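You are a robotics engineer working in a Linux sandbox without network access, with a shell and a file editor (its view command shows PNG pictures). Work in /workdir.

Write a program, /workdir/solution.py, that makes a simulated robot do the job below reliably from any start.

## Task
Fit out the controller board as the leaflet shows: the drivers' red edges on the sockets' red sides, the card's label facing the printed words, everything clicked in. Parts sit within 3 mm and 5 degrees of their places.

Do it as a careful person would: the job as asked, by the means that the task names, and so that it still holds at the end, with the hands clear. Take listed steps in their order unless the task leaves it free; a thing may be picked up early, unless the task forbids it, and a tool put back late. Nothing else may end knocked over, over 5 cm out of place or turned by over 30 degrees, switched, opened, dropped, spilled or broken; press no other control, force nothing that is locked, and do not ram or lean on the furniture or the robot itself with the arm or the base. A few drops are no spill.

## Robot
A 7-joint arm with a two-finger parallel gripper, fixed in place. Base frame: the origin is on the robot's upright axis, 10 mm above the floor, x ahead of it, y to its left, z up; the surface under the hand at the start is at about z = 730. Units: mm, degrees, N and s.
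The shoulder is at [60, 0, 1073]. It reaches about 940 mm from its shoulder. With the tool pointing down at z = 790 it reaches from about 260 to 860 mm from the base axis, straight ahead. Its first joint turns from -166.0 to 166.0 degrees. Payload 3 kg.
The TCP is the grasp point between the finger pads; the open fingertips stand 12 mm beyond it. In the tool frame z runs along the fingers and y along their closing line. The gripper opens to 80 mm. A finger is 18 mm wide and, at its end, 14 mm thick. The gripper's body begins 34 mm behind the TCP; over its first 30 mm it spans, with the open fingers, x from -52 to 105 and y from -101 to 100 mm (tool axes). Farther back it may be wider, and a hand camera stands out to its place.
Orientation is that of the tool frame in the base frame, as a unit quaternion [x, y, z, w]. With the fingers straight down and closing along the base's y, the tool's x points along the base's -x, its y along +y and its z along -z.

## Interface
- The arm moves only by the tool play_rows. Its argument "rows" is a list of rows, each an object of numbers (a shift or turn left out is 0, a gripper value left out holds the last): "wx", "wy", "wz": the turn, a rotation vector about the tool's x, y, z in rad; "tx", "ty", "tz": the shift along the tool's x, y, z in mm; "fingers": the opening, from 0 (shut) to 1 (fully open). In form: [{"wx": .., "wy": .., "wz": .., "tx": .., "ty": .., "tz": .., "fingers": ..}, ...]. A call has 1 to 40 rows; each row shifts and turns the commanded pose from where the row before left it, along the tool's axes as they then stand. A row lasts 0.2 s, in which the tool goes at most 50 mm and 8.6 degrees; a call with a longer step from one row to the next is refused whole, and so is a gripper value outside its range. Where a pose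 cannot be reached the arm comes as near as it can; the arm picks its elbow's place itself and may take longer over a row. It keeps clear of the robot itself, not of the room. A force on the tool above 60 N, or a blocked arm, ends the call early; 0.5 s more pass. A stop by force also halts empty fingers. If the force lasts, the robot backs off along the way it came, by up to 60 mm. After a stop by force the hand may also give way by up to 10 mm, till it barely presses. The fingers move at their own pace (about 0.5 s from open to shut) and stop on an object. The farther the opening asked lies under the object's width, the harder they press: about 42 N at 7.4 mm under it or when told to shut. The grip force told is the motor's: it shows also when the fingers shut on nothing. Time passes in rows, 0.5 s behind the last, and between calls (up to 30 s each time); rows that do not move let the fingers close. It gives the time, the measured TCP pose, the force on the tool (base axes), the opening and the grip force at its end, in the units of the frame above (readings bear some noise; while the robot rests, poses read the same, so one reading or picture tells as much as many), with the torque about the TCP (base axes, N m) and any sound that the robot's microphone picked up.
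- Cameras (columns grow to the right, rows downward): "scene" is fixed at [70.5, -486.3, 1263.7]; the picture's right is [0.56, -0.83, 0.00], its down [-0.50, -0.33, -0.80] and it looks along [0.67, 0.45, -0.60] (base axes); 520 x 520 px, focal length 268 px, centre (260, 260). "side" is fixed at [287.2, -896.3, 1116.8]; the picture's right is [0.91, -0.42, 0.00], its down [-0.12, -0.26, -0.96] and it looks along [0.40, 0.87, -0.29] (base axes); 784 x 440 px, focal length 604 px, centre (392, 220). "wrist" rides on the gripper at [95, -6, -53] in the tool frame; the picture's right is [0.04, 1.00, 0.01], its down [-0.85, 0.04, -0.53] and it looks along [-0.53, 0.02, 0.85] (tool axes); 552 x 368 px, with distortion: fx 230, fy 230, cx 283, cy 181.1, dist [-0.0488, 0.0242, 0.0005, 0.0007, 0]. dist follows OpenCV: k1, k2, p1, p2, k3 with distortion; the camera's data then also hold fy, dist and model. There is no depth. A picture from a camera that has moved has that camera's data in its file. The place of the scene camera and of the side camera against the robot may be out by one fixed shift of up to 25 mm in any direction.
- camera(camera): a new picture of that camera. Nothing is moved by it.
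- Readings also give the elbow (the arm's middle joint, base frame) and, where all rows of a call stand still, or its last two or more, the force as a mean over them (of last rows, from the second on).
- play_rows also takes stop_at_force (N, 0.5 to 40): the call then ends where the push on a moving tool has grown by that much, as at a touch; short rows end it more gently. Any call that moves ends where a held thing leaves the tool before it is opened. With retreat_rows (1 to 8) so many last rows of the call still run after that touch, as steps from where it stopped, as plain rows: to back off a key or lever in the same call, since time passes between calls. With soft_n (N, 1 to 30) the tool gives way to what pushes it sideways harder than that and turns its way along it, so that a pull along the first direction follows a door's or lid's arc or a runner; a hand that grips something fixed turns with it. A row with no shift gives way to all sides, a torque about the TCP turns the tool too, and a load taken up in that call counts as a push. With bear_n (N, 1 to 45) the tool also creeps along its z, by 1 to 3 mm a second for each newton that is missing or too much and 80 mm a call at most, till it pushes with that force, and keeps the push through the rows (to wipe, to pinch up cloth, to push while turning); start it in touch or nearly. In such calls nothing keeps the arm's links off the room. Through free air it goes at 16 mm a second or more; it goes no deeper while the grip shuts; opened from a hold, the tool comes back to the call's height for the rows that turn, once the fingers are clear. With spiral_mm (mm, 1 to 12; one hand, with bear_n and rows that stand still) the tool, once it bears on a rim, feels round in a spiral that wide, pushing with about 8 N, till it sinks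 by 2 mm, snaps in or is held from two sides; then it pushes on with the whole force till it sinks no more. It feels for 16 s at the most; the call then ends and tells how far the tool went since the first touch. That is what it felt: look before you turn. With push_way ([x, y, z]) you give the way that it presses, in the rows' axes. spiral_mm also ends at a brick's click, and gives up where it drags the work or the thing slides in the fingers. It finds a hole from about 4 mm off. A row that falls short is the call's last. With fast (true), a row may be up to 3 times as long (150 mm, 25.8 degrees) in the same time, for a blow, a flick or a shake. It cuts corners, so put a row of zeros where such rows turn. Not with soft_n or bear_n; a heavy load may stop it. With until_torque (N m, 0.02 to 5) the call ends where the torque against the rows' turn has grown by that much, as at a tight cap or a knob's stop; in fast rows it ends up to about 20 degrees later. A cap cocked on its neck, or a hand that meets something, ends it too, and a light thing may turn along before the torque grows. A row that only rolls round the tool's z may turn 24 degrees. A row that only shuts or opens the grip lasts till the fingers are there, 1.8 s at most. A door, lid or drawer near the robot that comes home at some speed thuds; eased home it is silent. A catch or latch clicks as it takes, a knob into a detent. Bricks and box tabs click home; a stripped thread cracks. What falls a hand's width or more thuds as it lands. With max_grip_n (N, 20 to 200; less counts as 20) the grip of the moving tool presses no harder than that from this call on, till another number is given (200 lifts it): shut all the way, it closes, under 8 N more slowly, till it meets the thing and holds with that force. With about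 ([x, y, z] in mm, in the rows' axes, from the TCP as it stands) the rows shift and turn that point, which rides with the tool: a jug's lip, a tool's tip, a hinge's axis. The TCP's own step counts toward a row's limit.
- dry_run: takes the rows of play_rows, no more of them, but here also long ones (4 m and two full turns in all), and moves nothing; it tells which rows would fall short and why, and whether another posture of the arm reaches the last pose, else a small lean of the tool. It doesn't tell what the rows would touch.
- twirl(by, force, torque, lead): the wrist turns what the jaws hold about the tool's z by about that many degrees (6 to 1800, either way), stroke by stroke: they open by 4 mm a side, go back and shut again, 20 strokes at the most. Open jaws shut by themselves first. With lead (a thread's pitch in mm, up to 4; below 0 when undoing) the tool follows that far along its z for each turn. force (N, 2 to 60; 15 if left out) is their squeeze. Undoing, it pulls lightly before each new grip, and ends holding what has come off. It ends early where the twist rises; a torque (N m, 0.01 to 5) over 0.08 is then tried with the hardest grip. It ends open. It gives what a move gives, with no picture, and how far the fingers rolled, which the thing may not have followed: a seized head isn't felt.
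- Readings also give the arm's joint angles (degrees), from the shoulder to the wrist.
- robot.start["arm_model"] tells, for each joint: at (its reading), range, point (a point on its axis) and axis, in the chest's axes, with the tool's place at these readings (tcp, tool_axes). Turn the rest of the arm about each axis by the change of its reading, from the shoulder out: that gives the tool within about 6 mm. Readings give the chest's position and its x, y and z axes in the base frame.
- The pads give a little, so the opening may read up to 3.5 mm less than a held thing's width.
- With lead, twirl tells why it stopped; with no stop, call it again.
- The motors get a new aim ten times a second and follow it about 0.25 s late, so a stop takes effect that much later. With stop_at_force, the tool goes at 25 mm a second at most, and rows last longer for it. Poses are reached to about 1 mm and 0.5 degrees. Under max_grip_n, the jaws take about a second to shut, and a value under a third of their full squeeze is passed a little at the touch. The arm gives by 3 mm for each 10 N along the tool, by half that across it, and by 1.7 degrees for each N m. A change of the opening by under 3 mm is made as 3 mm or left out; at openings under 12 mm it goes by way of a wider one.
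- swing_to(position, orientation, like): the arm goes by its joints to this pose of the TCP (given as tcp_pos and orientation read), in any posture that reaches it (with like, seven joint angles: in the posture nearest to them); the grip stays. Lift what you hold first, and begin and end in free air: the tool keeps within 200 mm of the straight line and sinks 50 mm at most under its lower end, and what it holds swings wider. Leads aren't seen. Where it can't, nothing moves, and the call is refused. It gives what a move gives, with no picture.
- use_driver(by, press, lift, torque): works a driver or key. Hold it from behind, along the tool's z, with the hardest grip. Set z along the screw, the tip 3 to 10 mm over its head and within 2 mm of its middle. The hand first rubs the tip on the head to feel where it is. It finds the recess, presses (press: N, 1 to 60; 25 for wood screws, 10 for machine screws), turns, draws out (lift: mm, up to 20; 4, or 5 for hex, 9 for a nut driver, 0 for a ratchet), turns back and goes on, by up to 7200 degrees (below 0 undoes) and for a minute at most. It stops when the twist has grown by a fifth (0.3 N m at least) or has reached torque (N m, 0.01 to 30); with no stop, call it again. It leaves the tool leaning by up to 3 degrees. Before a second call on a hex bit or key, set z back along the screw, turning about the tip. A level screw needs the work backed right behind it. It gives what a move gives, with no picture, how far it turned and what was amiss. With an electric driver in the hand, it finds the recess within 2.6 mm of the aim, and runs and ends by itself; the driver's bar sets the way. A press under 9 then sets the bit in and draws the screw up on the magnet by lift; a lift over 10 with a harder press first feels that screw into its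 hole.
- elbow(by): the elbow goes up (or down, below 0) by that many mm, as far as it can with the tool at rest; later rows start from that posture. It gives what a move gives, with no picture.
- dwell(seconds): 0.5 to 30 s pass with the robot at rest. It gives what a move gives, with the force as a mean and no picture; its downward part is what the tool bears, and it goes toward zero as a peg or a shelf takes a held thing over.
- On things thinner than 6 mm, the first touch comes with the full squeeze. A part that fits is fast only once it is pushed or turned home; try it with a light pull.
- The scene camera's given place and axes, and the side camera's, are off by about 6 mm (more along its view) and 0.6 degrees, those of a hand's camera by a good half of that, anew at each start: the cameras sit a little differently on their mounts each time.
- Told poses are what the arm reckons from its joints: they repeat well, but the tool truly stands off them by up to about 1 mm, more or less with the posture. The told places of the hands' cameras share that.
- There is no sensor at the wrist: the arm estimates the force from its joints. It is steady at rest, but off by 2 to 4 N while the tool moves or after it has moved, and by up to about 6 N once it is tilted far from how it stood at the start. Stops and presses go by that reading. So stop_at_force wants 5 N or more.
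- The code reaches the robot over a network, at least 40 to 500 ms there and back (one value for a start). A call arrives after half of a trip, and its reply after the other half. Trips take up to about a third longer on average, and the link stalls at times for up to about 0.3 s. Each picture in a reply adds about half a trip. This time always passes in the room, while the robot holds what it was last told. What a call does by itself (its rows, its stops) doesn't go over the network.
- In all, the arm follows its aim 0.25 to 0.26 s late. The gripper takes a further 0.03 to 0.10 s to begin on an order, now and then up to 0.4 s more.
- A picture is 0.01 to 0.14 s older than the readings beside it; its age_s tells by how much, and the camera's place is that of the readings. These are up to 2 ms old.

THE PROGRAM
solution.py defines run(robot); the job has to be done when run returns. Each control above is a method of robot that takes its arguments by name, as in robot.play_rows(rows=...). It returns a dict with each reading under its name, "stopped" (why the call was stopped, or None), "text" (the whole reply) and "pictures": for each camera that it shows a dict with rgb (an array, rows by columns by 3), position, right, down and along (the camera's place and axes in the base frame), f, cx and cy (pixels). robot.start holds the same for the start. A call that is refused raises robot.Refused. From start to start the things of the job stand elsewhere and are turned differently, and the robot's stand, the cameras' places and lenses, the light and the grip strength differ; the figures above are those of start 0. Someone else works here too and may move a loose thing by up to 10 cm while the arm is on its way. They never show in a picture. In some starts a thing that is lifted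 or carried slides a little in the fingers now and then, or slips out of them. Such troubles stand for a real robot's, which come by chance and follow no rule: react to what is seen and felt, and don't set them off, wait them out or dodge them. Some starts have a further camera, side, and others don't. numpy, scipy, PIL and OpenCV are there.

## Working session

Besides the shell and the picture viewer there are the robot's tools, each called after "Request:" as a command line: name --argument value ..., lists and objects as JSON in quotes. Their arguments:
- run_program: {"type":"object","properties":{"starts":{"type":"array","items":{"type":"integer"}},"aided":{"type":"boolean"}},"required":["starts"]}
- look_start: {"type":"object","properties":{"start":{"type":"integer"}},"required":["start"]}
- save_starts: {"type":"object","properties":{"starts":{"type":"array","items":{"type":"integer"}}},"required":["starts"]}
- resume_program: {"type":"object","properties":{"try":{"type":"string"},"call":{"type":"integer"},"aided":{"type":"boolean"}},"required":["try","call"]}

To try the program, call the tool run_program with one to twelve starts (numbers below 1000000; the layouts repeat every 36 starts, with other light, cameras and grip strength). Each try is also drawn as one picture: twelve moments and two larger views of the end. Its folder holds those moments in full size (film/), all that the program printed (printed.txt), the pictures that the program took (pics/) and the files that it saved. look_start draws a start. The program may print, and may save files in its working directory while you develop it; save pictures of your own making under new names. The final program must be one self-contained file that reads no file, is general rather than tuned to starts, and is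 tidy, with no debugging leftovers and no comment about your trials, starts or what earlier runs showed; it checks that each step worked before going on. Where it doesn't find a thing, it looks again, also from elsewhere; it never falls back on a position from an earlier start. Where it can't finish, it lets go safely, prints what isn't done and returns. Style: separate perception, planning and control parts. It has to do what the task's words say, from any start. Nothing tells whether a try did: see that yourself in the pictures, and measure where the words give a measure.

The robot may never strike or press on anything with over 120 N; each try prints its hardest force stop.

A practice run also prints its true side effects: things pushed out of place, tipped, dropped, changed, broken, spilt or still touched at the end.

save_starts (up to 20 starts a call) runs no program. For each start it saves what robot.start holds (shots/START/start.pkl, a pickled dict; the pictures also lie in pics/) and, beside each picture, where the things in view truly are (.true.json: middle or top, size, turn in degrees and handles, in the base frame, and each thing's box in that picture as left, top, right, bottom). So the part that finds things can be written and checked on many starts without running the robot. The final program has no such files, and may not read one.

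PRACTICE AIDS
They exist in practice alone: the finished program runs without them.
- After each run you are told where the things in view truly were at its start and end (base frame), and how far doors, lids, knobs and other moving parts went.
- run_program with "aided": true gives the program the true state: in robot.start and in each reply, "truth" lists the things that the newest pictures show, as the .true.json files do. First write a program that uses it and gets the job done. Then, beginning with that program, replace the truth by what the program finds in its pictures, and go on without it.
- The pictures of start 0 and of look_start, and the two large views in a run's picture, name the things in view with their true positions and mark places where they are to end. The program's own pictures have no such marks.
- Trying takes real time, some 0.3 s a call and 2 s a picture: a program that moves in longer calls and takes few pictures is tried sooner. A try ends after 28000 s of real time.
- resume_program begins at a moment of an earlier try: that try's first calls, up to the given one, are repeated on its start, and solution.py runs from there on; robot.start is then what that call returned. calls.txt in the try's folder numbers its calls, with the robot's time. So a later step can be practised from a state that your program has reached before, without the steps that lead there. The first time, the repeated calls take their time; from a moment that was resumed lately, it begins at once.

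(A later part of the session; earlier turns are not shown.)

View /workdir/runs/038_start496/film.png

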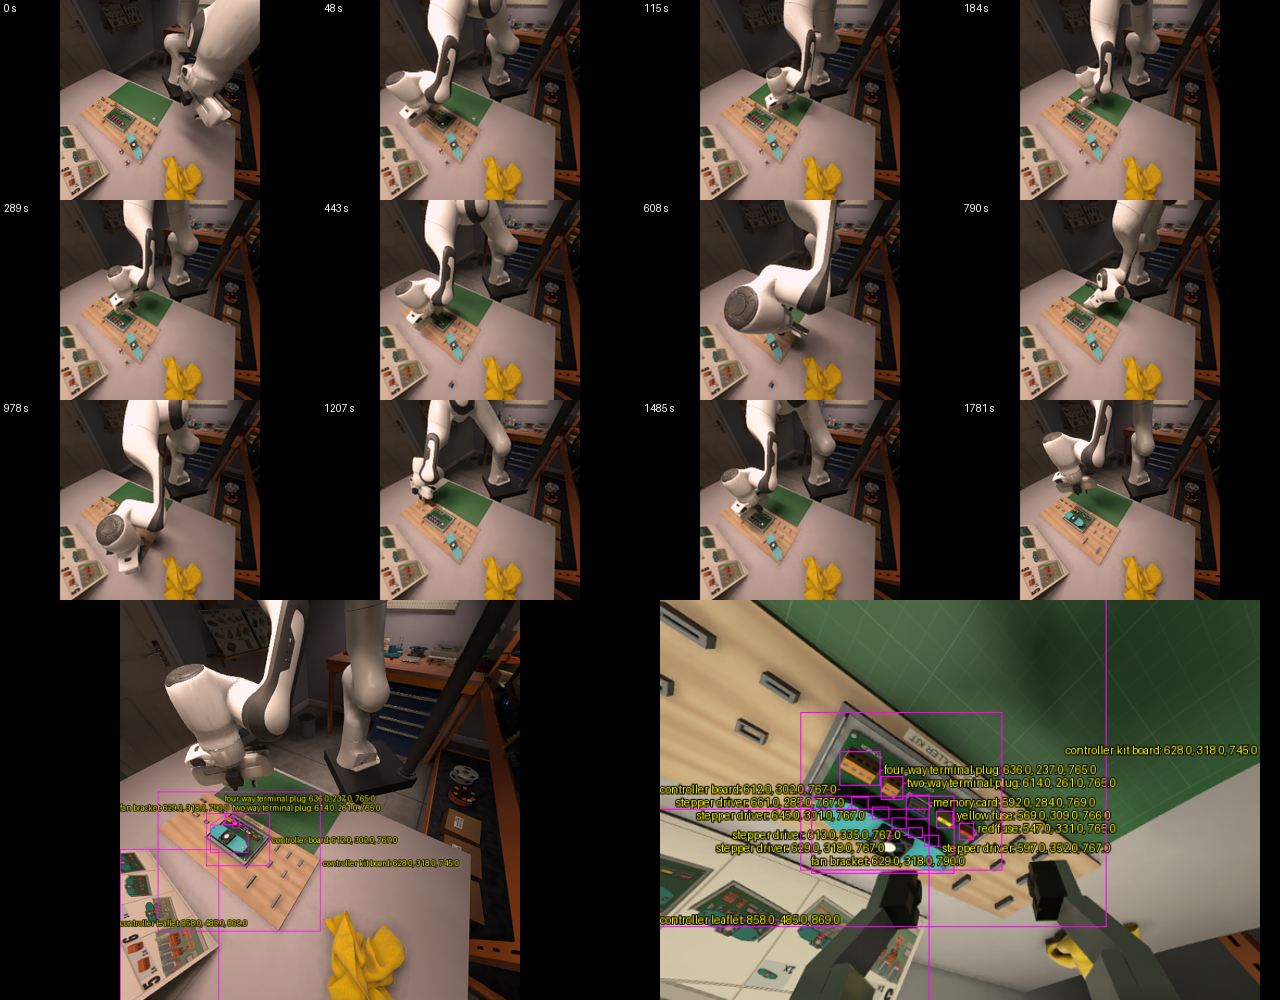

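```bash
cd /workdir && wc -l runs/038_start496/calls.txt && head -5 runs/038_start496/calls.txt | cut -c1-400 && ls runs/038_start496/pics | wc -l && ls runs/038_start496/pics | head; cat src/70_job.py
```

```text
1189 runs/038_start496/calls.txt
1 4.2 s play_rows
2 4.2 s camera
3 6.6 s play_rows
4 6.7 s camera
5 11.7 s play_rows
414
000_scene.json
000_scene.png
000_side.json
000_side.png
000_wrist.json
000_wrist.png
002_wrist.json
002_wrist.png
005_wrist.json
005_wrist.png


# ======================================================================================
# Control: the job
# ======================================================================================

class Job:
    """Finds the kit and its parts, and fits them one by one."""
    REACH_MIDDLE = (600, 0, 748)
    CALIBRATION_VIEWS = ((-90, 0, 0), (0, 0, 0), (0, -30, -65), (0, -30, 65),
                         (90, -30, -55), (90, -30, 40), (90, 0, 0), (180, 0, 0))
    FEELING = ((0, 0), (1, 0), (-1, 0), (0, 1), (0, -1), (2, 0), (-2, 0), (1, 1), (-1, 1), (1, -1), (-1, -1))

    def __init__(self, robot):
        self.robot, self.arm, self.kinematics = robot, Arm(robot), Kinematics(robot.start)
        self.bracket = apply(inverse(self.arm.tool), robot.start["pictures"]["wrist"]["position"])
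        self.world = self.planner = self.held = self.grasp = None
        self.lost = []

    @contextlib.contextmanager
    def attempt(self, name):
        """After a trouble in a step, tell of it and back off."""
        try:
            yield
        except Trouble as trouble:
            print(f"{name}: {trouble}; trying again.")
            self.arm.back_off()

    # ---- finding things

    def kit_guesses(self):
        """Rough poses of the kit: from the fixed cameras first, then from looks around."""
        for name in ("scene", "side"):
            if name in self.robot.start["pictures"]:
                yield spot_kit(View(self.robot.start["pictures"][name]), self.REACH_MIDDLE)[1]
        for way in (0, 35, -35, 65, -65, 15, -15):
            self.arm.move(hand(apply(turn(EZ, way), (480, 0, 1120)), way, -10), opening=80)
            yield spot_kit(self.arm.look(), self.REACH_MIDDLE)[1]

    def take_bearings(self):
        """Find the kit and measure it. Gives the views taken."""
        for kit in self.kit_guesses():
            if abs(wrap(heading(kit[:3, 1]) - heading(kit[:3, 3]))) < 70 and 420 < np.hypot(*kit[:2, 3]) < 820:
                with self.attempt("the kit"):
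                    return self.measure_kit(kit)
        raise Trouble("the controller board was not found")

    def measure_kit(self, kit):
        """From a rough pose of the kit, measure it, the camera's seat and the leaflet. Gives the views taken."""
        arm, way, front = self.arm, heading(kit[:3, 3]), heading(kit[:3, 1])
        arm.move(hand(apply(kit, (60, -120, 270)), front, 10), opening=80)
        wide = arm.look()
        arm.move(eye_at(apply(kit, (0, -90, 210)), front, -10, self.bracket))
        near = arm.look()
        share, seen, _ = spot_controller(near, kit, USUAL_SCALE, 70)
        if share < 0.45:
            raise Trouble("the controller board is not where it seemed to be")
        kit, views, spots = shift(*seen[:2, 3], kit[2, 3] + 4) @ turn(EZ, heading(seen[:3, 0])), [], []
        for yaw, x, y in self.CALIBRATION_VIEWS:
            T = hand(apply(kit, (0, -10, 88)), way + yaw) @ shift(x, y, 0)
            if self.kinematics.posture(T) is not None:
                arm.move(T)
                view = arm.look()
                spot = spot_controller(view, kit, USUAL_SCALE, 70)
                if spot[0] > 0.5:
                    views.append(view)
                    spots.append(spot)
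        if len(views) < 5:
            raise Trouble("the controller board did not show clearly")
        kit, scale, mount = calibrate(views, spots)
        rise = self.feel_height(apply(kit, (0, 24 * scale, 18 * scale)), front + 90)
        kit, arm.mount, views = raised(kit, rise), shift(rise * views[0].told[2, :3]) @ mount, [wide, near, *views]
        for view in views:
            view.set_mount(arm.mount)
        self.world = World(views, kit, scale)
        self.planner = Planner(self.kinematics, self.world)
        return views

    def feel_height(self, point, yaw):
        """How much higher than thought a level surface lies, by a light touch with the shut fingertips."""
        arm, goal = self.arm, hand(point + 12 * EZ, yaw)
        arm.move(raised(goal, 55), opening=0)
        arm.settle(raised(goal, 16))
        height = arm.touch(raised(goal, -14)) - 14
        arm.ease()
        arm.back_off()
        arm.move(raised(goal, 55))
        if not -12 < height < 14:
            raise Trouble("the controller board was not felt where it was seen")
        return height

    def sweep(self, spots, height):
        """Look down from above spots in the kit's frame."""
        views = []
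        for x, y in spots:
            T = self.planner.overlook(apply(self.world.kit.pose, (x, y, height)), self.bracket, hand_yaw(self.arm.aim))
            if T is not None and self.route(T):
                self.travel(T, opening=80)
                views.append(self.arm.look())
        return views

    def search(self, views=()):
        """Look over the table for the parts whose places are not known, closer and wider while some are missing."""
        world, views = self.world, list(views)
        sweeps = [([(-230, 100), (0, 110), (230, 100), (260, -100), (0, -130), (-260, -100)], 235),
                  ([(-330, -20), (-200, 20), (-300, 150), (-120, 170), (120, 130), (320, 90), (190, 10), (340, -40),
                    (150, -160), (0, -20), (-150, -160)], 165),
                  ([(-400, -180), (-150, -250), (150, -250), (420, -180), (430, 40), (-250, 250), (-420, 220)], 235)]
        for (spots, height), leniency in zip(sweeps, (0, 0.1, 0.2)):
            views += self.sweep(spots, height)
            with contextlib.suppress(Trouble):
                self.follow_kit(best_views(views, world.board.middle, 2), world.board.middle)
            self.forget_moved(views)
            missing = sorted((part for part in world.parts if part.pose is None),
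                             key=lambda part: (SEARCH_ORDER.index(part.colour), -part.shape.radius))
            survey = Survey(views, world, {part.colour for part in missing})
            for part in missing:
                sighting = survey.sight(part, 5)
                if sighting and not self.accept(part, sighting, 0.1) and sighting.merit > 0.4:
                    self.inspect(part, apply(sighting.pose, part.shape.middle), leniency)
                if part.pose is not None:
                    survey.strike_out(part)
                if world.heaps is None:
                    world.heaps = survey.heaps()
                    survey.strike_out(world.heaps)
            self.lost = [part for part in world.parts if part.pose is None]
            if not self.lost:
                return

    def follow_kit(self, views, point):
        """Find the kit again from views of the controller, also if it has been moved far."""
        world = self.world
        if not views or world.follow(views, point):
            return
        share, T, _ = spot_controller(views[0], world.board.pose, world.scale, 130)
        if share > 0.5:
            world.move_kit(T)
        if not world.follow(views, point):
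            raise Trouble("the controller board is not where it was")

    def forget_moved(self, views):
        for part in self.world.parts:
            if part.pose is not None and not part.seated and colour_misses(views, self.world, part):
                part.pose = None

    @staticmethod
    def accept(part, sighting, caution=0.0):
        sure = sighting is not None and sighting.merit > LEAST_MERIT[part.kind] + caution
        part.pose, part.resting = (sighting.pose, sighting.resting) if sure else (None, False)
        return sure

    def look_at(self, point, yaw, size=0.0):
        views = []
        for poses in itertools.islice(self.planner.viewpoints(point, yaw, size, self.load()), 8):
            for T in sorted(poses, key=lambda T: gap(T, self.arm.aim)[0]):
                if self.route(T):
                    self.travel(T)
                    views.append(self.arm.look())
            if len(views) > 1:
                return views
        raise Trouble("there is no way to look at a place")

    def inspect(self, part, point, leniency=0.0):
        """Measure the pose of a part that lies near a point. Tells whether it is there."""
        world, size, views = self.world, 45 * (part.kind == "fan"), []
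        upright = part.pose is not None and angle(part.pose[:3, 2], EZ) < 20
        yaw = heading(part.pose[:3, 0]) + 180 if upright else hand_yaw(self.arm.aim)
        for _ in range(2):
            views += self.look_at(point, yaw, size)
            if world.beyond(world.kit, point) < 45:
                world.follow(views, point)
            sighting = Finder(views, world, part, point).search()
            if sighting.merit < LEAST_MERIT[part.kind] + 0.3:
                others = Survey(views, world, [part.colour], point, (110, 110)).sight(part, 2)
                sighting = max(filter(None, (sighting, others)), key=lambda found: found.merit)
            middle = apply(sighting.pose, part.shape.middle)
            plain = (sighting.resting and sighting.merit > LEAST_MERIT[part.kind] + 0.2
                     and np.linalg.norm(middle - point) < 30)
            if plain or sighting.merit < 0.4:
                break
            point, yaw = middle, hand_yaw(self.arm.aim)
            yaw += 90 if yaw < heading(point) + 45 else -90
        expected = part.pose is not None and np.linalg.norm(middle - part.middle) < 6
        self.accept(part, sighting, -0.25 if expected else -leniency)
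        self.forget_moved(views)
        return part.pose is not None

    # ---- handling parts

    def load(self):
        return apply(self.grasp.hold, self.held.shape.skin.points[::5]) if self.held else NO_LOAD

    def route(self, goal, delay=0):
        return self.planner.route(self.arm.joints, self.arm.aim, goal, self.load(), delay)

    def travel(self, goal, opening=None):
        """Take the hand to a pose. The route is planned anew wherever the arm's posture is not the one foreseen."""
        for delay in (0, 3, 3, 5, 5, 8, 12, 20):
            legs = self.route(goal, delay) or self.route(goal)
            if legs is None:
                break
            if all(self.go(leg, opening) for leg in legs):
                return
        raise Trouble("there is no route for the hand")

    def go(self, leg, opening):
        """Go one leg of a route. Tells whether it ended as foreseen."""
        if leg.poses:
            self.arm.move(*leg.poses, opening=opening)
        elif not self.arm.swing(self.kinematics.forward(leg.joints)[0], leg.joints):
            return False
        if self.held and self.arm.width < 0.4:
            raise Trouble("the part slipped out")
        return np.abs(self.arm.joints - leg.joints).max() < 25

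    def pick(self, part, grasp):
        arm, world, above, middle = self.arm, self.world, raised(grasp.tool, 27), part.middle
        self.planner.failed.append(grasp.tool)
        self.travel(above, opening=grasp.opening)
        arm.settle(above)
        bottom = raised(grasp.tool, -3.5 * from_floor(part, grasp))
        if arm.lower(raised(grasp.tool, 2.5), 4, 9) < 1.5:
            arm.creep(bottom)
        if arm.above(grasp.tool) > 2:
            raise Trouble("the fingers met something on the way down")
        arm.grip(0)
        foot = -part.shape.corners[:, 2].min() * (abs(grasp.hold[1, 2]) > 0.7)
        widest = grasp.opening - 3 if grasp.skew else grasp.width + 1.5
        if not max(grasp.width - foot - 2.8, 0.4) < arm.width < widest:
            arm.grip(grasp.opening)
            raise Trouble("the fingers did not close on the part as planned")
        off = inverse(arm.tool) @ grasp.tool
        self.held, part.pose = part, None
        self.grasp = grasp._replace(hold=twist(np.r_[off[:3, 3], rotvec(off)] * [1, 0, 1, 0, 1, 0]) @ grasp.hold,
                                    width=max(grasp.width, arm.width))
        if world.beyond(world.board, middle) < 12:
            self.lift_off_board(middle)
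        arm.move(raised(grasp.tool, 16), step=8)

    def lift_off_board(self, point):
        """Lift the held part a little, and put it back if the controller comes up with it."""
        arm, scores, start = self.arm, [], self.arm.aim
        for height in (0, 9):
            arm.move(raised(start, height), step=2)
            scores.append(find_slide([arm.look()], [self.world.board], point, 2)[1])
        if scores[1] < 0.5 * scores[0]:
            arm.lower(start, 2, 12)
            self.release(9)
            raise Trouble("the part sticks to the controller")

    def check_hold(self, views):
        self.grasp = self.grasp._replace(hold=find_hold(views, self.world, self.held, self.grasp.hold))

    def release(self, play):
        self.arm.grip(self.grasp.width + play)
        self.held.pose, self.held.resting = self.arm.tool @ self.grasp.hold, False
        self.held, self.planner.failed = None, []
        self.arm.move(raised(self.arm.aim, 24), step=12)

    def put(self, seat, purpose):
        """Stand or lay the held part down."""
        arm, part = self.arm, self.held
        stands = self.world.stands(part.kind)
        if purpose == "stand" and stands:
            point = np.mean(stands, 0)[:3, 3]
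            views = self.look_at(point, heading(self.world.kit.pose[:3, 1]))
            self.world.follow(views, point)
        else:
            self.travel(raised(arm.aim, 30))
            views = [arm.look()]
        self.check_hold(views)
        terrain = Terrain(self.world)
        places = (self.planner.place(part, self.grasp, seat, way, terrain) for way in (purpose, "lay", "shift"))
        place = next(filter(None, places), None)
        if place is None:
            raise Trouble("there is no room to put the part down")
        self.travel(raised(place.tool, place.entry + 14))
        for x, y in self.FEELING if place.entry else self.FEELING[:1]:
            goal = shift(self.world.kit.pose[:3, :3] @ (1.6 * y, 1.1 * x, 0)) @ place.tool
            if arm.lower(raised(goal, place.entry + 2.5), 4, 8) < 1.5:
                if place.entry:
                    arm.settle(raised(goal, place.entry + 2))
                arm.creep(goal)
            if not place.entry or arm.above(goal) < 2.2:
                return self.release(10 if place.entry else 14)
            arm.move(raised(arm.aim, 4))
        raise Trouble("the part did not go into its holder")

    def insert(self, seat):
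        """Push the held part into its seat and let go. Tells whether it clicked."""
        arm, world = self.arm, self.world
        for x, y in self.FEELING[:7]:
            views = self.look_at(world.home(seat)[:3, 3], hand_yaw(world.home(seat) @ inverse(self.grasp.hold)))
            self.follow_kit(views, world.home(seat)[:3, 3])
            self.check_hold(views)
            if not self.planner.may_seat(self.held, self.grasp):
                raise Trouble("the part has slid in the fingers")
            goal = world.home(seat) @ inverse(self.grasp.hold) @ shift(1.3 * x, 1.3 * y, 0)
            self.travel(raised(goal, seat.depth + 14))
            if self.push_in(goal, seat.depth):
                clicked = arm.clicked
                self.release(9)
                return clicked
        raise Trouble("the part did not go into its seat")

    def push_in(self, goal, depth):
        """One try to push the held part home at a tool pose. Tells whether it went in; if not, it is lifted again."""
        arm, inside = self.arm, 4.2 if self.held.kind == "fan" else depth - 1.8
        if arm.lower(raised(goal, depth + 3.5), 4, 8) > 1.5:
            raise Trouble("the part met something above its seat")
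        arm.settle(raised(goal, depth + 2.2))
        rest, lowest, arm.clicked = arm.force, goal[2, 3] - 3.5, False
        touch = arm.touch(raised(goal, -1)) - 1
        arm.press(rest, 21, lowest)
        if arm.above(goal) < inside or self.held.kind != "fan" and touch - arm.above(goal) > 0.7:
            arm.press(rest, 50, lowest)
        slid_on = arm.tool[2, 3] < lowest
        arm.ease()
        if not arm.clicked and not slid_on:
            arm.move(raised(arm.aim, depth + 4 - arm.above(goal)), step=3)
            return False
        return True

    def press_top(self, part, seat):
        """Press a part that stands in its seat with the shut fingertips. Tells whether it then is home."""
        arm = self.arm
        goal = self.world.home(seat) @ hand((0, 0, part.shape.corners[:, 2].max() + 12), 180)
        goal = goal if self.planner.reaches(goal) else goal @ HALF_TURN
        self.travel(raised(goal, seat.depth + 5), opening=0)
        arm.settle(raised(goal, seat.depth + 5))
        rest, arm.clicked = arm.force, False
        arm.touch(raised(goal, -1))
        arm.press(rest, 48, goal[2, 3] - 3)
        home = arm.clicked or abs(arm.above(goal)) < 1.5
        arm.ease()
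        arm.move(raised(arm.aim, seat.depth + 15), step=10)
        return home

    def check_seat(self, part, seat):
        """Look at a part in its seat. Gives how far off home it is in mm and degrees, or None if it is not there."""
        world = self.world
        middle, front = apply(world.home(seat), part.shape.middle), heading(world.board.pose[:3, 1])
        views = self.look_at(middle, front + 45 * (part.kind != "card"), 45 * (part.kind == "fan"))
        world.follow(views, middle)
        sighting = Finder(views, world, part, middle).refine(world.home(seat), False, loyalty=0.1)
        if sighting.merit < 0.85:
            return None
        part.pose = sighting.pose
        return gap(sighting.pose, world.home(seat))

    def fit(self, seat):
        """Bring a part into a seat, by as many regrasps as it takes."""
        world, planner, part, setbacks, moves = self.world, self.planner, None, [], []
        if not any(other.shape is seat.shape for other in world.loose()):
            self.lost = []
        for _ in range(24):
            with self.attempt(seat.name):
                self.free_hand()
                if any(other.pose is None for other in world.parts if other not in self.lost):
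                    self.wipe_fingers()
                    self.search()
                choices = [other for other in world.loose() if other.shape is seat.shape]
                if not choices:
                    return
                part = min(choices, key=lambda other: (setbacks.count(other), other is not part,
                                                       np.linalg.norm(other.middle - planner.bench[0][0])))
                if not self.inspect(part, part.middle):
                    continue
                if world.in_seat(part, seat) and self.finish_seat(part, seat, False):
                    return
                grasp, purpose = planner.plan(part, seat)
                moves = [] if purpose == "seat" else [*moves, (part, purpose == "stand")]
                if grasp is None:
                    setbacks.append(part)
                    self.make_room(planner.hindrance(part, seat, "seat", "stand", "lay", "shift"))
                    continue
                lays, stands = moves.count((part, False)), moves.count((part, True))
                if purpose != "stand" and lays > 1 and self.make_room(planner.hindrance(part, seat, "seat", "stand")):
                    continue
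                if max(lays, stands) > 2:
                    planner.shun(part.middle)
                self.pick(part, grasp)
                if purpose != "seat":
                    self.put(seat, purpose)
                elif self.finish_seat(part, seat, self.insert(seat)):
                    return

    def finish_seat(self, part, seat, clicked):
        """Make sure by sight, and in doubt by a press, that a part is home."""
        off = self.check_seat(part, seat)
        if off and off[1] > 90:
            raise Trouble("the part sits the wrong way round")
        home = clicked and off and off[0] < 2
        if not home and (clicked or off and self.world.in_seat(part, seat)):
            home = self.press_top(part, seat)
        if home:
            part.pose, part.seated, seat.part = self.world.home(seat), True, part
        return part.seated

    def make_room(self, other):
        """Move a part that is in the way to the far end of the bench. Tells whether there was one."""
        if other and self.inspect(other, other.middle):
            grasp, purpose = self.planner.plan(other, None)
            if grasp:
                self.pick(other, grasp)
                self.put(None, purpose)
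        return other is not None

    def wipe_fingers(self):
        """If a part has stuck to a pad, strip it off on the bench."""
        self.arm.grip(0)
        spot = self.planner.bare_spot()
        if self.arm.width > 0.4 and spot is not None:
            self.travel(raised(spot, 35))
            self.arm.grip(60)
            self.arm.lower(raised(spot, -1), 2, 18)
            self.arm.move(raised(spot, 35), step=12)

    def free_hand(self):
        """After a trouble: lay a part that is still held on the bench, or look where it fell."""
        part = self.held
        if part and self.arm.width > 0.4:
            self.put(None, "lay")
        elif part:
            self.held = None
            self.inspect(part, np.r_[self.arm.tool[:2, 3], self.world.table + 12])

    def work(self):
        views = self.take_bearings()
        with self.attempt("the search"):
            self.search(views)
        for seat in self.world.seats:
            self.fit(seat)

    def leave(self):
        """Let go of whatever is held, and take the hand clear of the work."""
        with contextlib.suppress(Trouble):
            self.free_hand()
        if self.held:
            with contextlib.suppress(Trouble):
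                self.arm.lower(raised(self.arm.aim, self.world.table + 12 - self.arm.aim[2, 3]), 4, 6)
                self.release(12)
        self.travel(hand(apply(self.world.kit.pose, (0, -110, 170)), hand_yaw(self.arm.aim)))


def run(robot):
    job = Job(robot)
    for step in (job.work, job.leave):
        try:
            step()
        except Exception as trouble:
            print("Stopped:", trouble)
        if job.planner is None:
            print("Not done: nothing is fitted.")
            return
    undone = [seat.name for seat in job.world.seats if seat.part is None]
    print("Not done: " + ", ".join(undone) if undone else "All parts are clicked in.")
```

```bash
cd /workdir && awk '$2>380 && $2<1010' runs/038_start496/calls.txt | awk '{printf "%s:%s:%s ", $1,$2,substr($4,1,3)} END{print ""}' | fold -w 220 | head -60; ls runs/038_start496/pics/*.png | sed 's/.*\///' | tr '\n' ' ' | fold -w 220; cat runs/038_start496/pics/002_wrist.json
```

```text
250:381.1:pla 251:381.1:cam 252:388.2:pla 253:389.0:pla 254:389.8:pla 255:391.8:pla 256:392.9:pla 257:393.9:pla 258:394.9:pla 259:396.6:pla 260:396.6:cam 261:399.1:pla 262:401.6:pla 263:402.8:pla 264:404.0:pla 265:404.9:
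pla 266:405.9:pla 267:409.5:pla 268:410.7:pla 269:410.7:cam 270:412.8:pla 271:414.0:pla 272:414.0:cam 273:416.5:pla 274:417.2:pla 275:418.0:pla 276:418.8:pla 277:420.8:pla 278:421.9:pla 279:422.9:pla 280:424.0:pla 281:42
8.2:pla 282:428.3:cam 283:430.6:pla 284:430.6:cam 285:433.0:pla 286:434.2:pla 287:435.0:pla 288:435.7:pla 289:436.5:pla 290:438.9:pla 291:440.2:pla 292:441.6:pla 293:443.0:pla 294:444.3:pla 295:445.7:pla 296:447.1:pla 29
7:448.4:pla 298:449.8:pla 299:451.2:pla 300:452.5:pla 301:453.9:pla 302:455.3:pla 303:456.6:pla 304:458.0:pla 305:459.4:pla 306:460.3:pla 307:461.3:pla 308:464.3:pla 309:464.4:cam 310:466.6:pla 311:466.7:cam 312:470.2:pl
a 313:470.3:cam 314:472.6:pla 315:472.7:cam 316:479.0:pla 317:479.8:pla 318:480.5:pla 319:481.3:pla 320:483.2:pla 321:484.4:pla 322:485.4:pla 323:486.4:pla 324:488.1:pla 325:488.1:cam 326:493.2:pla 327:494.4:pla 328:495.
3:pla 329:497.7:pla 330:497.8:cam 331:499.7:pla 332:500.9:pla 333:500.9:cam 334:502.3:pla 335:507.4:pla 336:507.5:cam 337:510.5:pla 338:510.5:cam 339:513.8:pla 340:513.8:cam 341:519.5:pla 342:519.5:cam 343:523.0:pla 344:
523.0:cam 345:526.5:pla 346:526.5:cam 347:532.0:pla 348:532.2:cam 349:534.5:pla 350:534.5:cam 351:539.6:pla 352:540.3:pla 353:541.1:pla 354:543.1:pla 355:544.2:pla 356:545.2:pla 357:546.2:pla 358:547.9:pla 359:547.9:cam 
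360:550.6:pla 361:553.0:pla 362:554.1:pla 363:555.3:pla 364:556.2:pla 365:557.2:pla 366:560.0:pla 367:560.1:cam 368:562.0:pla 369:563.1:pla 370:563.2:cam 371:565.5:pla 372:566.6:pla 373:567.4:pla 374:568.1:pla 375:568.9:
pla 376:570.9:pla 377:572.0:pla 378:573.0:pla 379:574.1:pla 380:576.2:pla 381:577.2:pla 382:579.6:pla 383:579.6:cam 384:581.6:pla 385:582.7:pla 386:582.8:cam 387:584.7:pla 388:589.2:pla 389:589.3:cam 390:592.3:pla 391:59
2.4:cam 392:595.6:pla 393:595.7:cam 394:601.4:pla 395:601.4:cam 396:604.8:pla 397:604.9:cam 398:608.4:pla 399:608.4:cam 400:616.8:pla 401:616.9:cam 402:619.2:pla 403:619.3:cam 404:629.5:pla 405:635.4:pla 406:636.1:pla 40
7:636.9:pla 408:637.7:pla 409:639.6:pla 410:640.8:pla 411:641.8:pla 412:642.8:pla 413:644.5:pla 414:644.5:cam 415:649.0:pla 416:650.1:pla 417:651.0:pla 418:652.0:pla 419:654.8:pla 420:654.9:cam 421:657.1:pla 422:657.2:ca
m 423:661.3:pla 424:662.7:pla 425:663.4:pla 426:664.2:pla 427:665.0:pla 428:667.0:pla 429:668.1:pla 430:669.1:pla 431:670.1:pla 432:671.8:pla 433:672.5:pla 434:672.6:cam 435:674.6:pla 436:676.2:pla 437:677.8:pla 438:678.
5:pla 439:680.0:pla 440:681.0:pla 441:681.9:pla 442:683.9:pla 443:685.1:pla 444:685.1:cam 445:687.4:pla 446:687.5:cam 447:694.6:pla 448:695.4:pla 449:696.1:pla 450:696.9:pla 451:698.9:pla 452:699.8:pla 453:702.7:pla 454:
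704.0:pla 455:704.1:cam 456:706.4:pla 457:706.5:cam 458:710.2:pla 459:711.0:pla 460:711.7:pla 461:712.5:pla 462:714.7:pla 463:715.6:pla 464:718.5:pla 465:719.8:pla 466:719.9:cam 467:722.1:pla 468:722.2:cam 469:726.0:pla 
470:726.7:pla 471:727.6:pla 472:728.4:pla 473:730.3:pla 474:731.3:pla 475:734.1:pla 476:735.5:pla 477:735.6:cam 478:737.9:pla 479:737.9:cam 480:741.7:pla 481:742.5:pla 482:743.2:pla 483:744.0:pla 484:746.0:pla 485:746.9:
pla 486:749.6:pla 487:751.1:pla 488:751.9:pla 489:752.0:cam 490:754.2:pla 491:754.3:cam 492:758.2:pla 493:759.1:pla 494:759.9:pla 495:760.6:pla 496:762.9:pla 497:763.9:pla 498:766.6:pla 499:768.2:pla 500:769.0:pla 501:76
9.1:cam 502:771.4:pla 503:771.4:cam 504:775.2:pla 505:776.0:pla 506:777.9:pla 507:778.9:pla 508:781.5:pla 509:783.1:pla 510:783.8:pla 511:783.9:cam 512:786.2:pla 513:786.2:cam 514:789.8:pla 515:791.6:swi 516:792.8:pla 51
7:793.6:pla 518:794.3:pla 519:795.1:pla 520:797.1:pla 521:798.0:pla 522:800.9:pla 523:802.2:pla 524:802.3:cam 525:804.6:pla 526:804.7:cam 527:808.4:pla 528:809.2:pla 529:810.0:pla 530:810.8:pla 531:812.7:pla 532:813.7:pl
a 533:816.5:pla 534:817.9:pla 535:817.9:cam 536:820.2:pla 537:820.3:cam 538:824.0:pla 539:824.8:pla 540:825.6:pla 541:826.3:pla 542:828.3:pla 543:829.3:pla 544:832.1:pla 545:833.5:pla 546:833.5:cam 547:835.8:pla 548:835.
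9:cam 549:839.6:pla 550:840.4:pla 551:841.1:pla 552:841.9:pla 553:843.9:pla 554:844.8:pla 555:847.6:pla 556:849.0:pla 557:849.1:cam 558:851.4:pla 559:851.4:cam 560:855.2:pla 561:856.0:pla 562:856.8:pla 563:858.7:pla 564:
859.7:pla 565:862.4:pla 566:863.9:pla 567:864.7:pla 568:864.7:cam 569:867.0:pla 570:867.1:cam 571:870.8:pla 572:871.6:pla 573:873.6:pla 574:874.5:pla 575:877.2:pla 576:878.7:pla 577:879.5:pla 578:879.5:cam 579:881.8:pla 
580:882.0:cam 581:885.8:pla 582:886.6:pla 583:887.3:pla 584:888.1:pla 585:890.1:pla 586:891.2:pla 587:892.2:pla 588:893.2:pla 589:894.9:pla 590:895.0:cam 591:897.1:pla 592:899.8:pla 593:901.0:pla 594:902.2:pla 595:903.1:
pla 596:904.3:pla 597:907.4:pla 598:908.7:pla 599:908.8:cam 600:910.7:pla 601:911.9:pla 602:911.9:cam 603:914.2:pla 604:915.7:pla 605:917.3:pla 606:918.9:pla 607:920.4:pla 608:921.8:pla 609:922.6:pla 610:923.3:pla 611:92
5.3:pla 612:926.5:pla 613:927.4:pla 614:928.4:pla 615:932.4:pla 616:932.5:cam 617:934.8:pla 618:934.8:cam 619:937.3:pla 620:938.5:pla 621:939.2:pla 622:940.0:pla 623:940.8:pla 624:942.9:pla 625:944.2:pla 626:945.6:pla 62
7:947.0:pla 628:948.3:pla 629:949.7:pla 630:951.0:pla 631:952.4:pla 632:953.8:pla 633:955.1:pla 634:956.5:pla 635:957.9:pla 636:959.3:pla 637:960.6:pla 638:962.0:pla 639:963.4:pla 640:964.3:pla 641:965.3:pla 642:970.6:pl
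a 643:970.7:cam 644:973.0:pla 645:973.0:cam 646:977.8:pla 647:977.8:cam 648:980.1:pla 649:980.2:cam 650:982.5:pla 651:986.3:pla 652:986.3:cam 653:989.4:pla 654:989.5:cam 655:992.7:pla 656:992.8:cam 657:998.5:pla 658:998.
6:cam 659:1002.1:pla 660:1002.2:cam 661:1005.7:pla 662:1005.8:cam 
000_scene.png 000_side.png 000_wrist.png 002_wrist.png 005_wrist.png 008_wrist.png 010_wrist.png 013_wrist.png 015_wrist.png 018_wrist.png 020_wrist.png 022_wrist.png 025_wrist.png 042_wrist.png 047_wrist.png 049_wrist.p
ng 052_wrist.png 054_wrist.png 057_wrist.png 060_wrist.png 062_wrist.png 076_wrist.png 087_wrist.png 090_wrist.png 1006_wrist.png 1008_wrist.png 1028_wrist.png 1030_wrist.png 1032_wrist.png 1034_wrist.png 1044_wrist.png 
1046_wrist.png 104_wrist.png 1066_wrist.png 1068_wrist.png 1070_wrist.png 1072_wrist.png 1080_wrist.png 1088_wrist.png 1091_wrist.png 1101_wrist.png 1113_wrist.png 1116_wrist.png 1129_wrist.png 1131_wrist.png 1152_wrist.
png 1154_wrist.png 1156_wrist.png 1158_wrist.png 1176_wrist.png 1186_wrist.png 1188_wrist.png 1199_wrist.png 1201_wrist.png 1217_wrist.png 1219_wrist.png 1221_wrist.png 1223_wrist.png 1234_wrist.png 1236_wrist.png 1252_w
rist.png 1254_wrist.png 126_wrist.png 129_wrist.png 141_wrist.png 144_wrist.png 170_wrist.png 173_wrist.png 175_wrist.png 177_wrist.png 186_wrist.png 196_wrist.png 198_wrist.png 207_wrist.png 216_wrist.png 219_wrist.png 
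231_wrist.png 233_wrist.png 260_wrist.png 262_wrist.png 264_wrist.png 266_wrist.png 277_wrist.png 286_wrist.png 288_wrist.png 297_wrist.png 307_wrist.png 310_wrist.png 321_wrist.png 323_wrist.png 349_wrist.png 352_wrist.
png 354_wrist.png 356_wrist.png 366_wrist.png 372_wrist.png 375_wrist.png 378_wrist.png 380_wrist.png 382_wrist.png 385_wrist.png 387_wrist.png 389_wrist.png 391_wrist.png 393_wrist.png 403_wrist.png 411_wrist.png 414_wr
ist.png 428_wrist.png 431_wrist.png 434_wrist.png 436_wrist.png 438_wrist.png 440_wrist.png 442_wrist.png 445_wrist.png 447_wrist.png 449_wrist.png 461_wrist.png 467_wrist.png 469_wrist.png 481_wrist.png 492_wrist.png 49
4_wrist.png 503_wrist.png 505_wrist.png 515_wrist.png 517_wrist.png 526_wrist.png 528_wrist.png 539_wrist.png 541_wrist.png 551_wrist.png 553_wrist.png 561_wrist.png 563_wrist.png 575_wrist.png 577_wrist.png 586_wrist.pn
g 588_wrist.png 598_wrist.png 600_wrist.png 609_wrist.png 611_wrist.png 620_wrist.png 622_wrist.png 631_wrist.png 633_wrist.png 643_wrist.png 652_wrist.png 655_wrist.png 670_wrist.png 672_wrist.png 697_wrist.png 699_wris
t.png 702_wrist.png 704_wrist.png 707_wrist.png 709_wrist.png 711_wrist.png 713_wrist.png 715_wrist.png 717_wrist.png 719_wrist.png 722_wrist.png 732_wrist.png 735_wrist.png 759_wrist.png 761_wrist.png 763_wrist.png 765_
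wrist.png 776_wrist.png 784_wrist.png 786_wrist.png 802_wrist.png 804_wrist.png 806_wrist.png 808_wrist.png 814_wrist.png 818_wrist.png 820_wrist.png 824_wrist.png 826_wrist.png 828_wrist.png 830_wrist.png 832_wrist.png 
844_wrist.png 846_wrist.png 880_wrist.png 882_wrist.png 892_wrist.png 894_wrist.png 918_wrist.png 920_wrist.png 922_wrist.png 924_wrist.png 938_wrist.png 942_wrist.png 944_wrist.png 946_wrist.png 951_wrist.png 953_wrist.
png 956_wrist.png 969_wrist.png 971_wrist.png 993_wrist.png 995_wrist.png {"position": [477.7, 136.0, 1049.2], "right": [-0.6119, 0.7904, 0.0304], "down": [0.5423, 0.3912, 0.7436], "along": [0.5758, 0.4714, -0.6679], "f": 213.7, "cx": 286.7, "cy": 187.3, "fy": 214.0, "dist": [0.0064, 0.0221, -0.003, 0.001, 0], "model": "radial", "age_s": 0.118}
```

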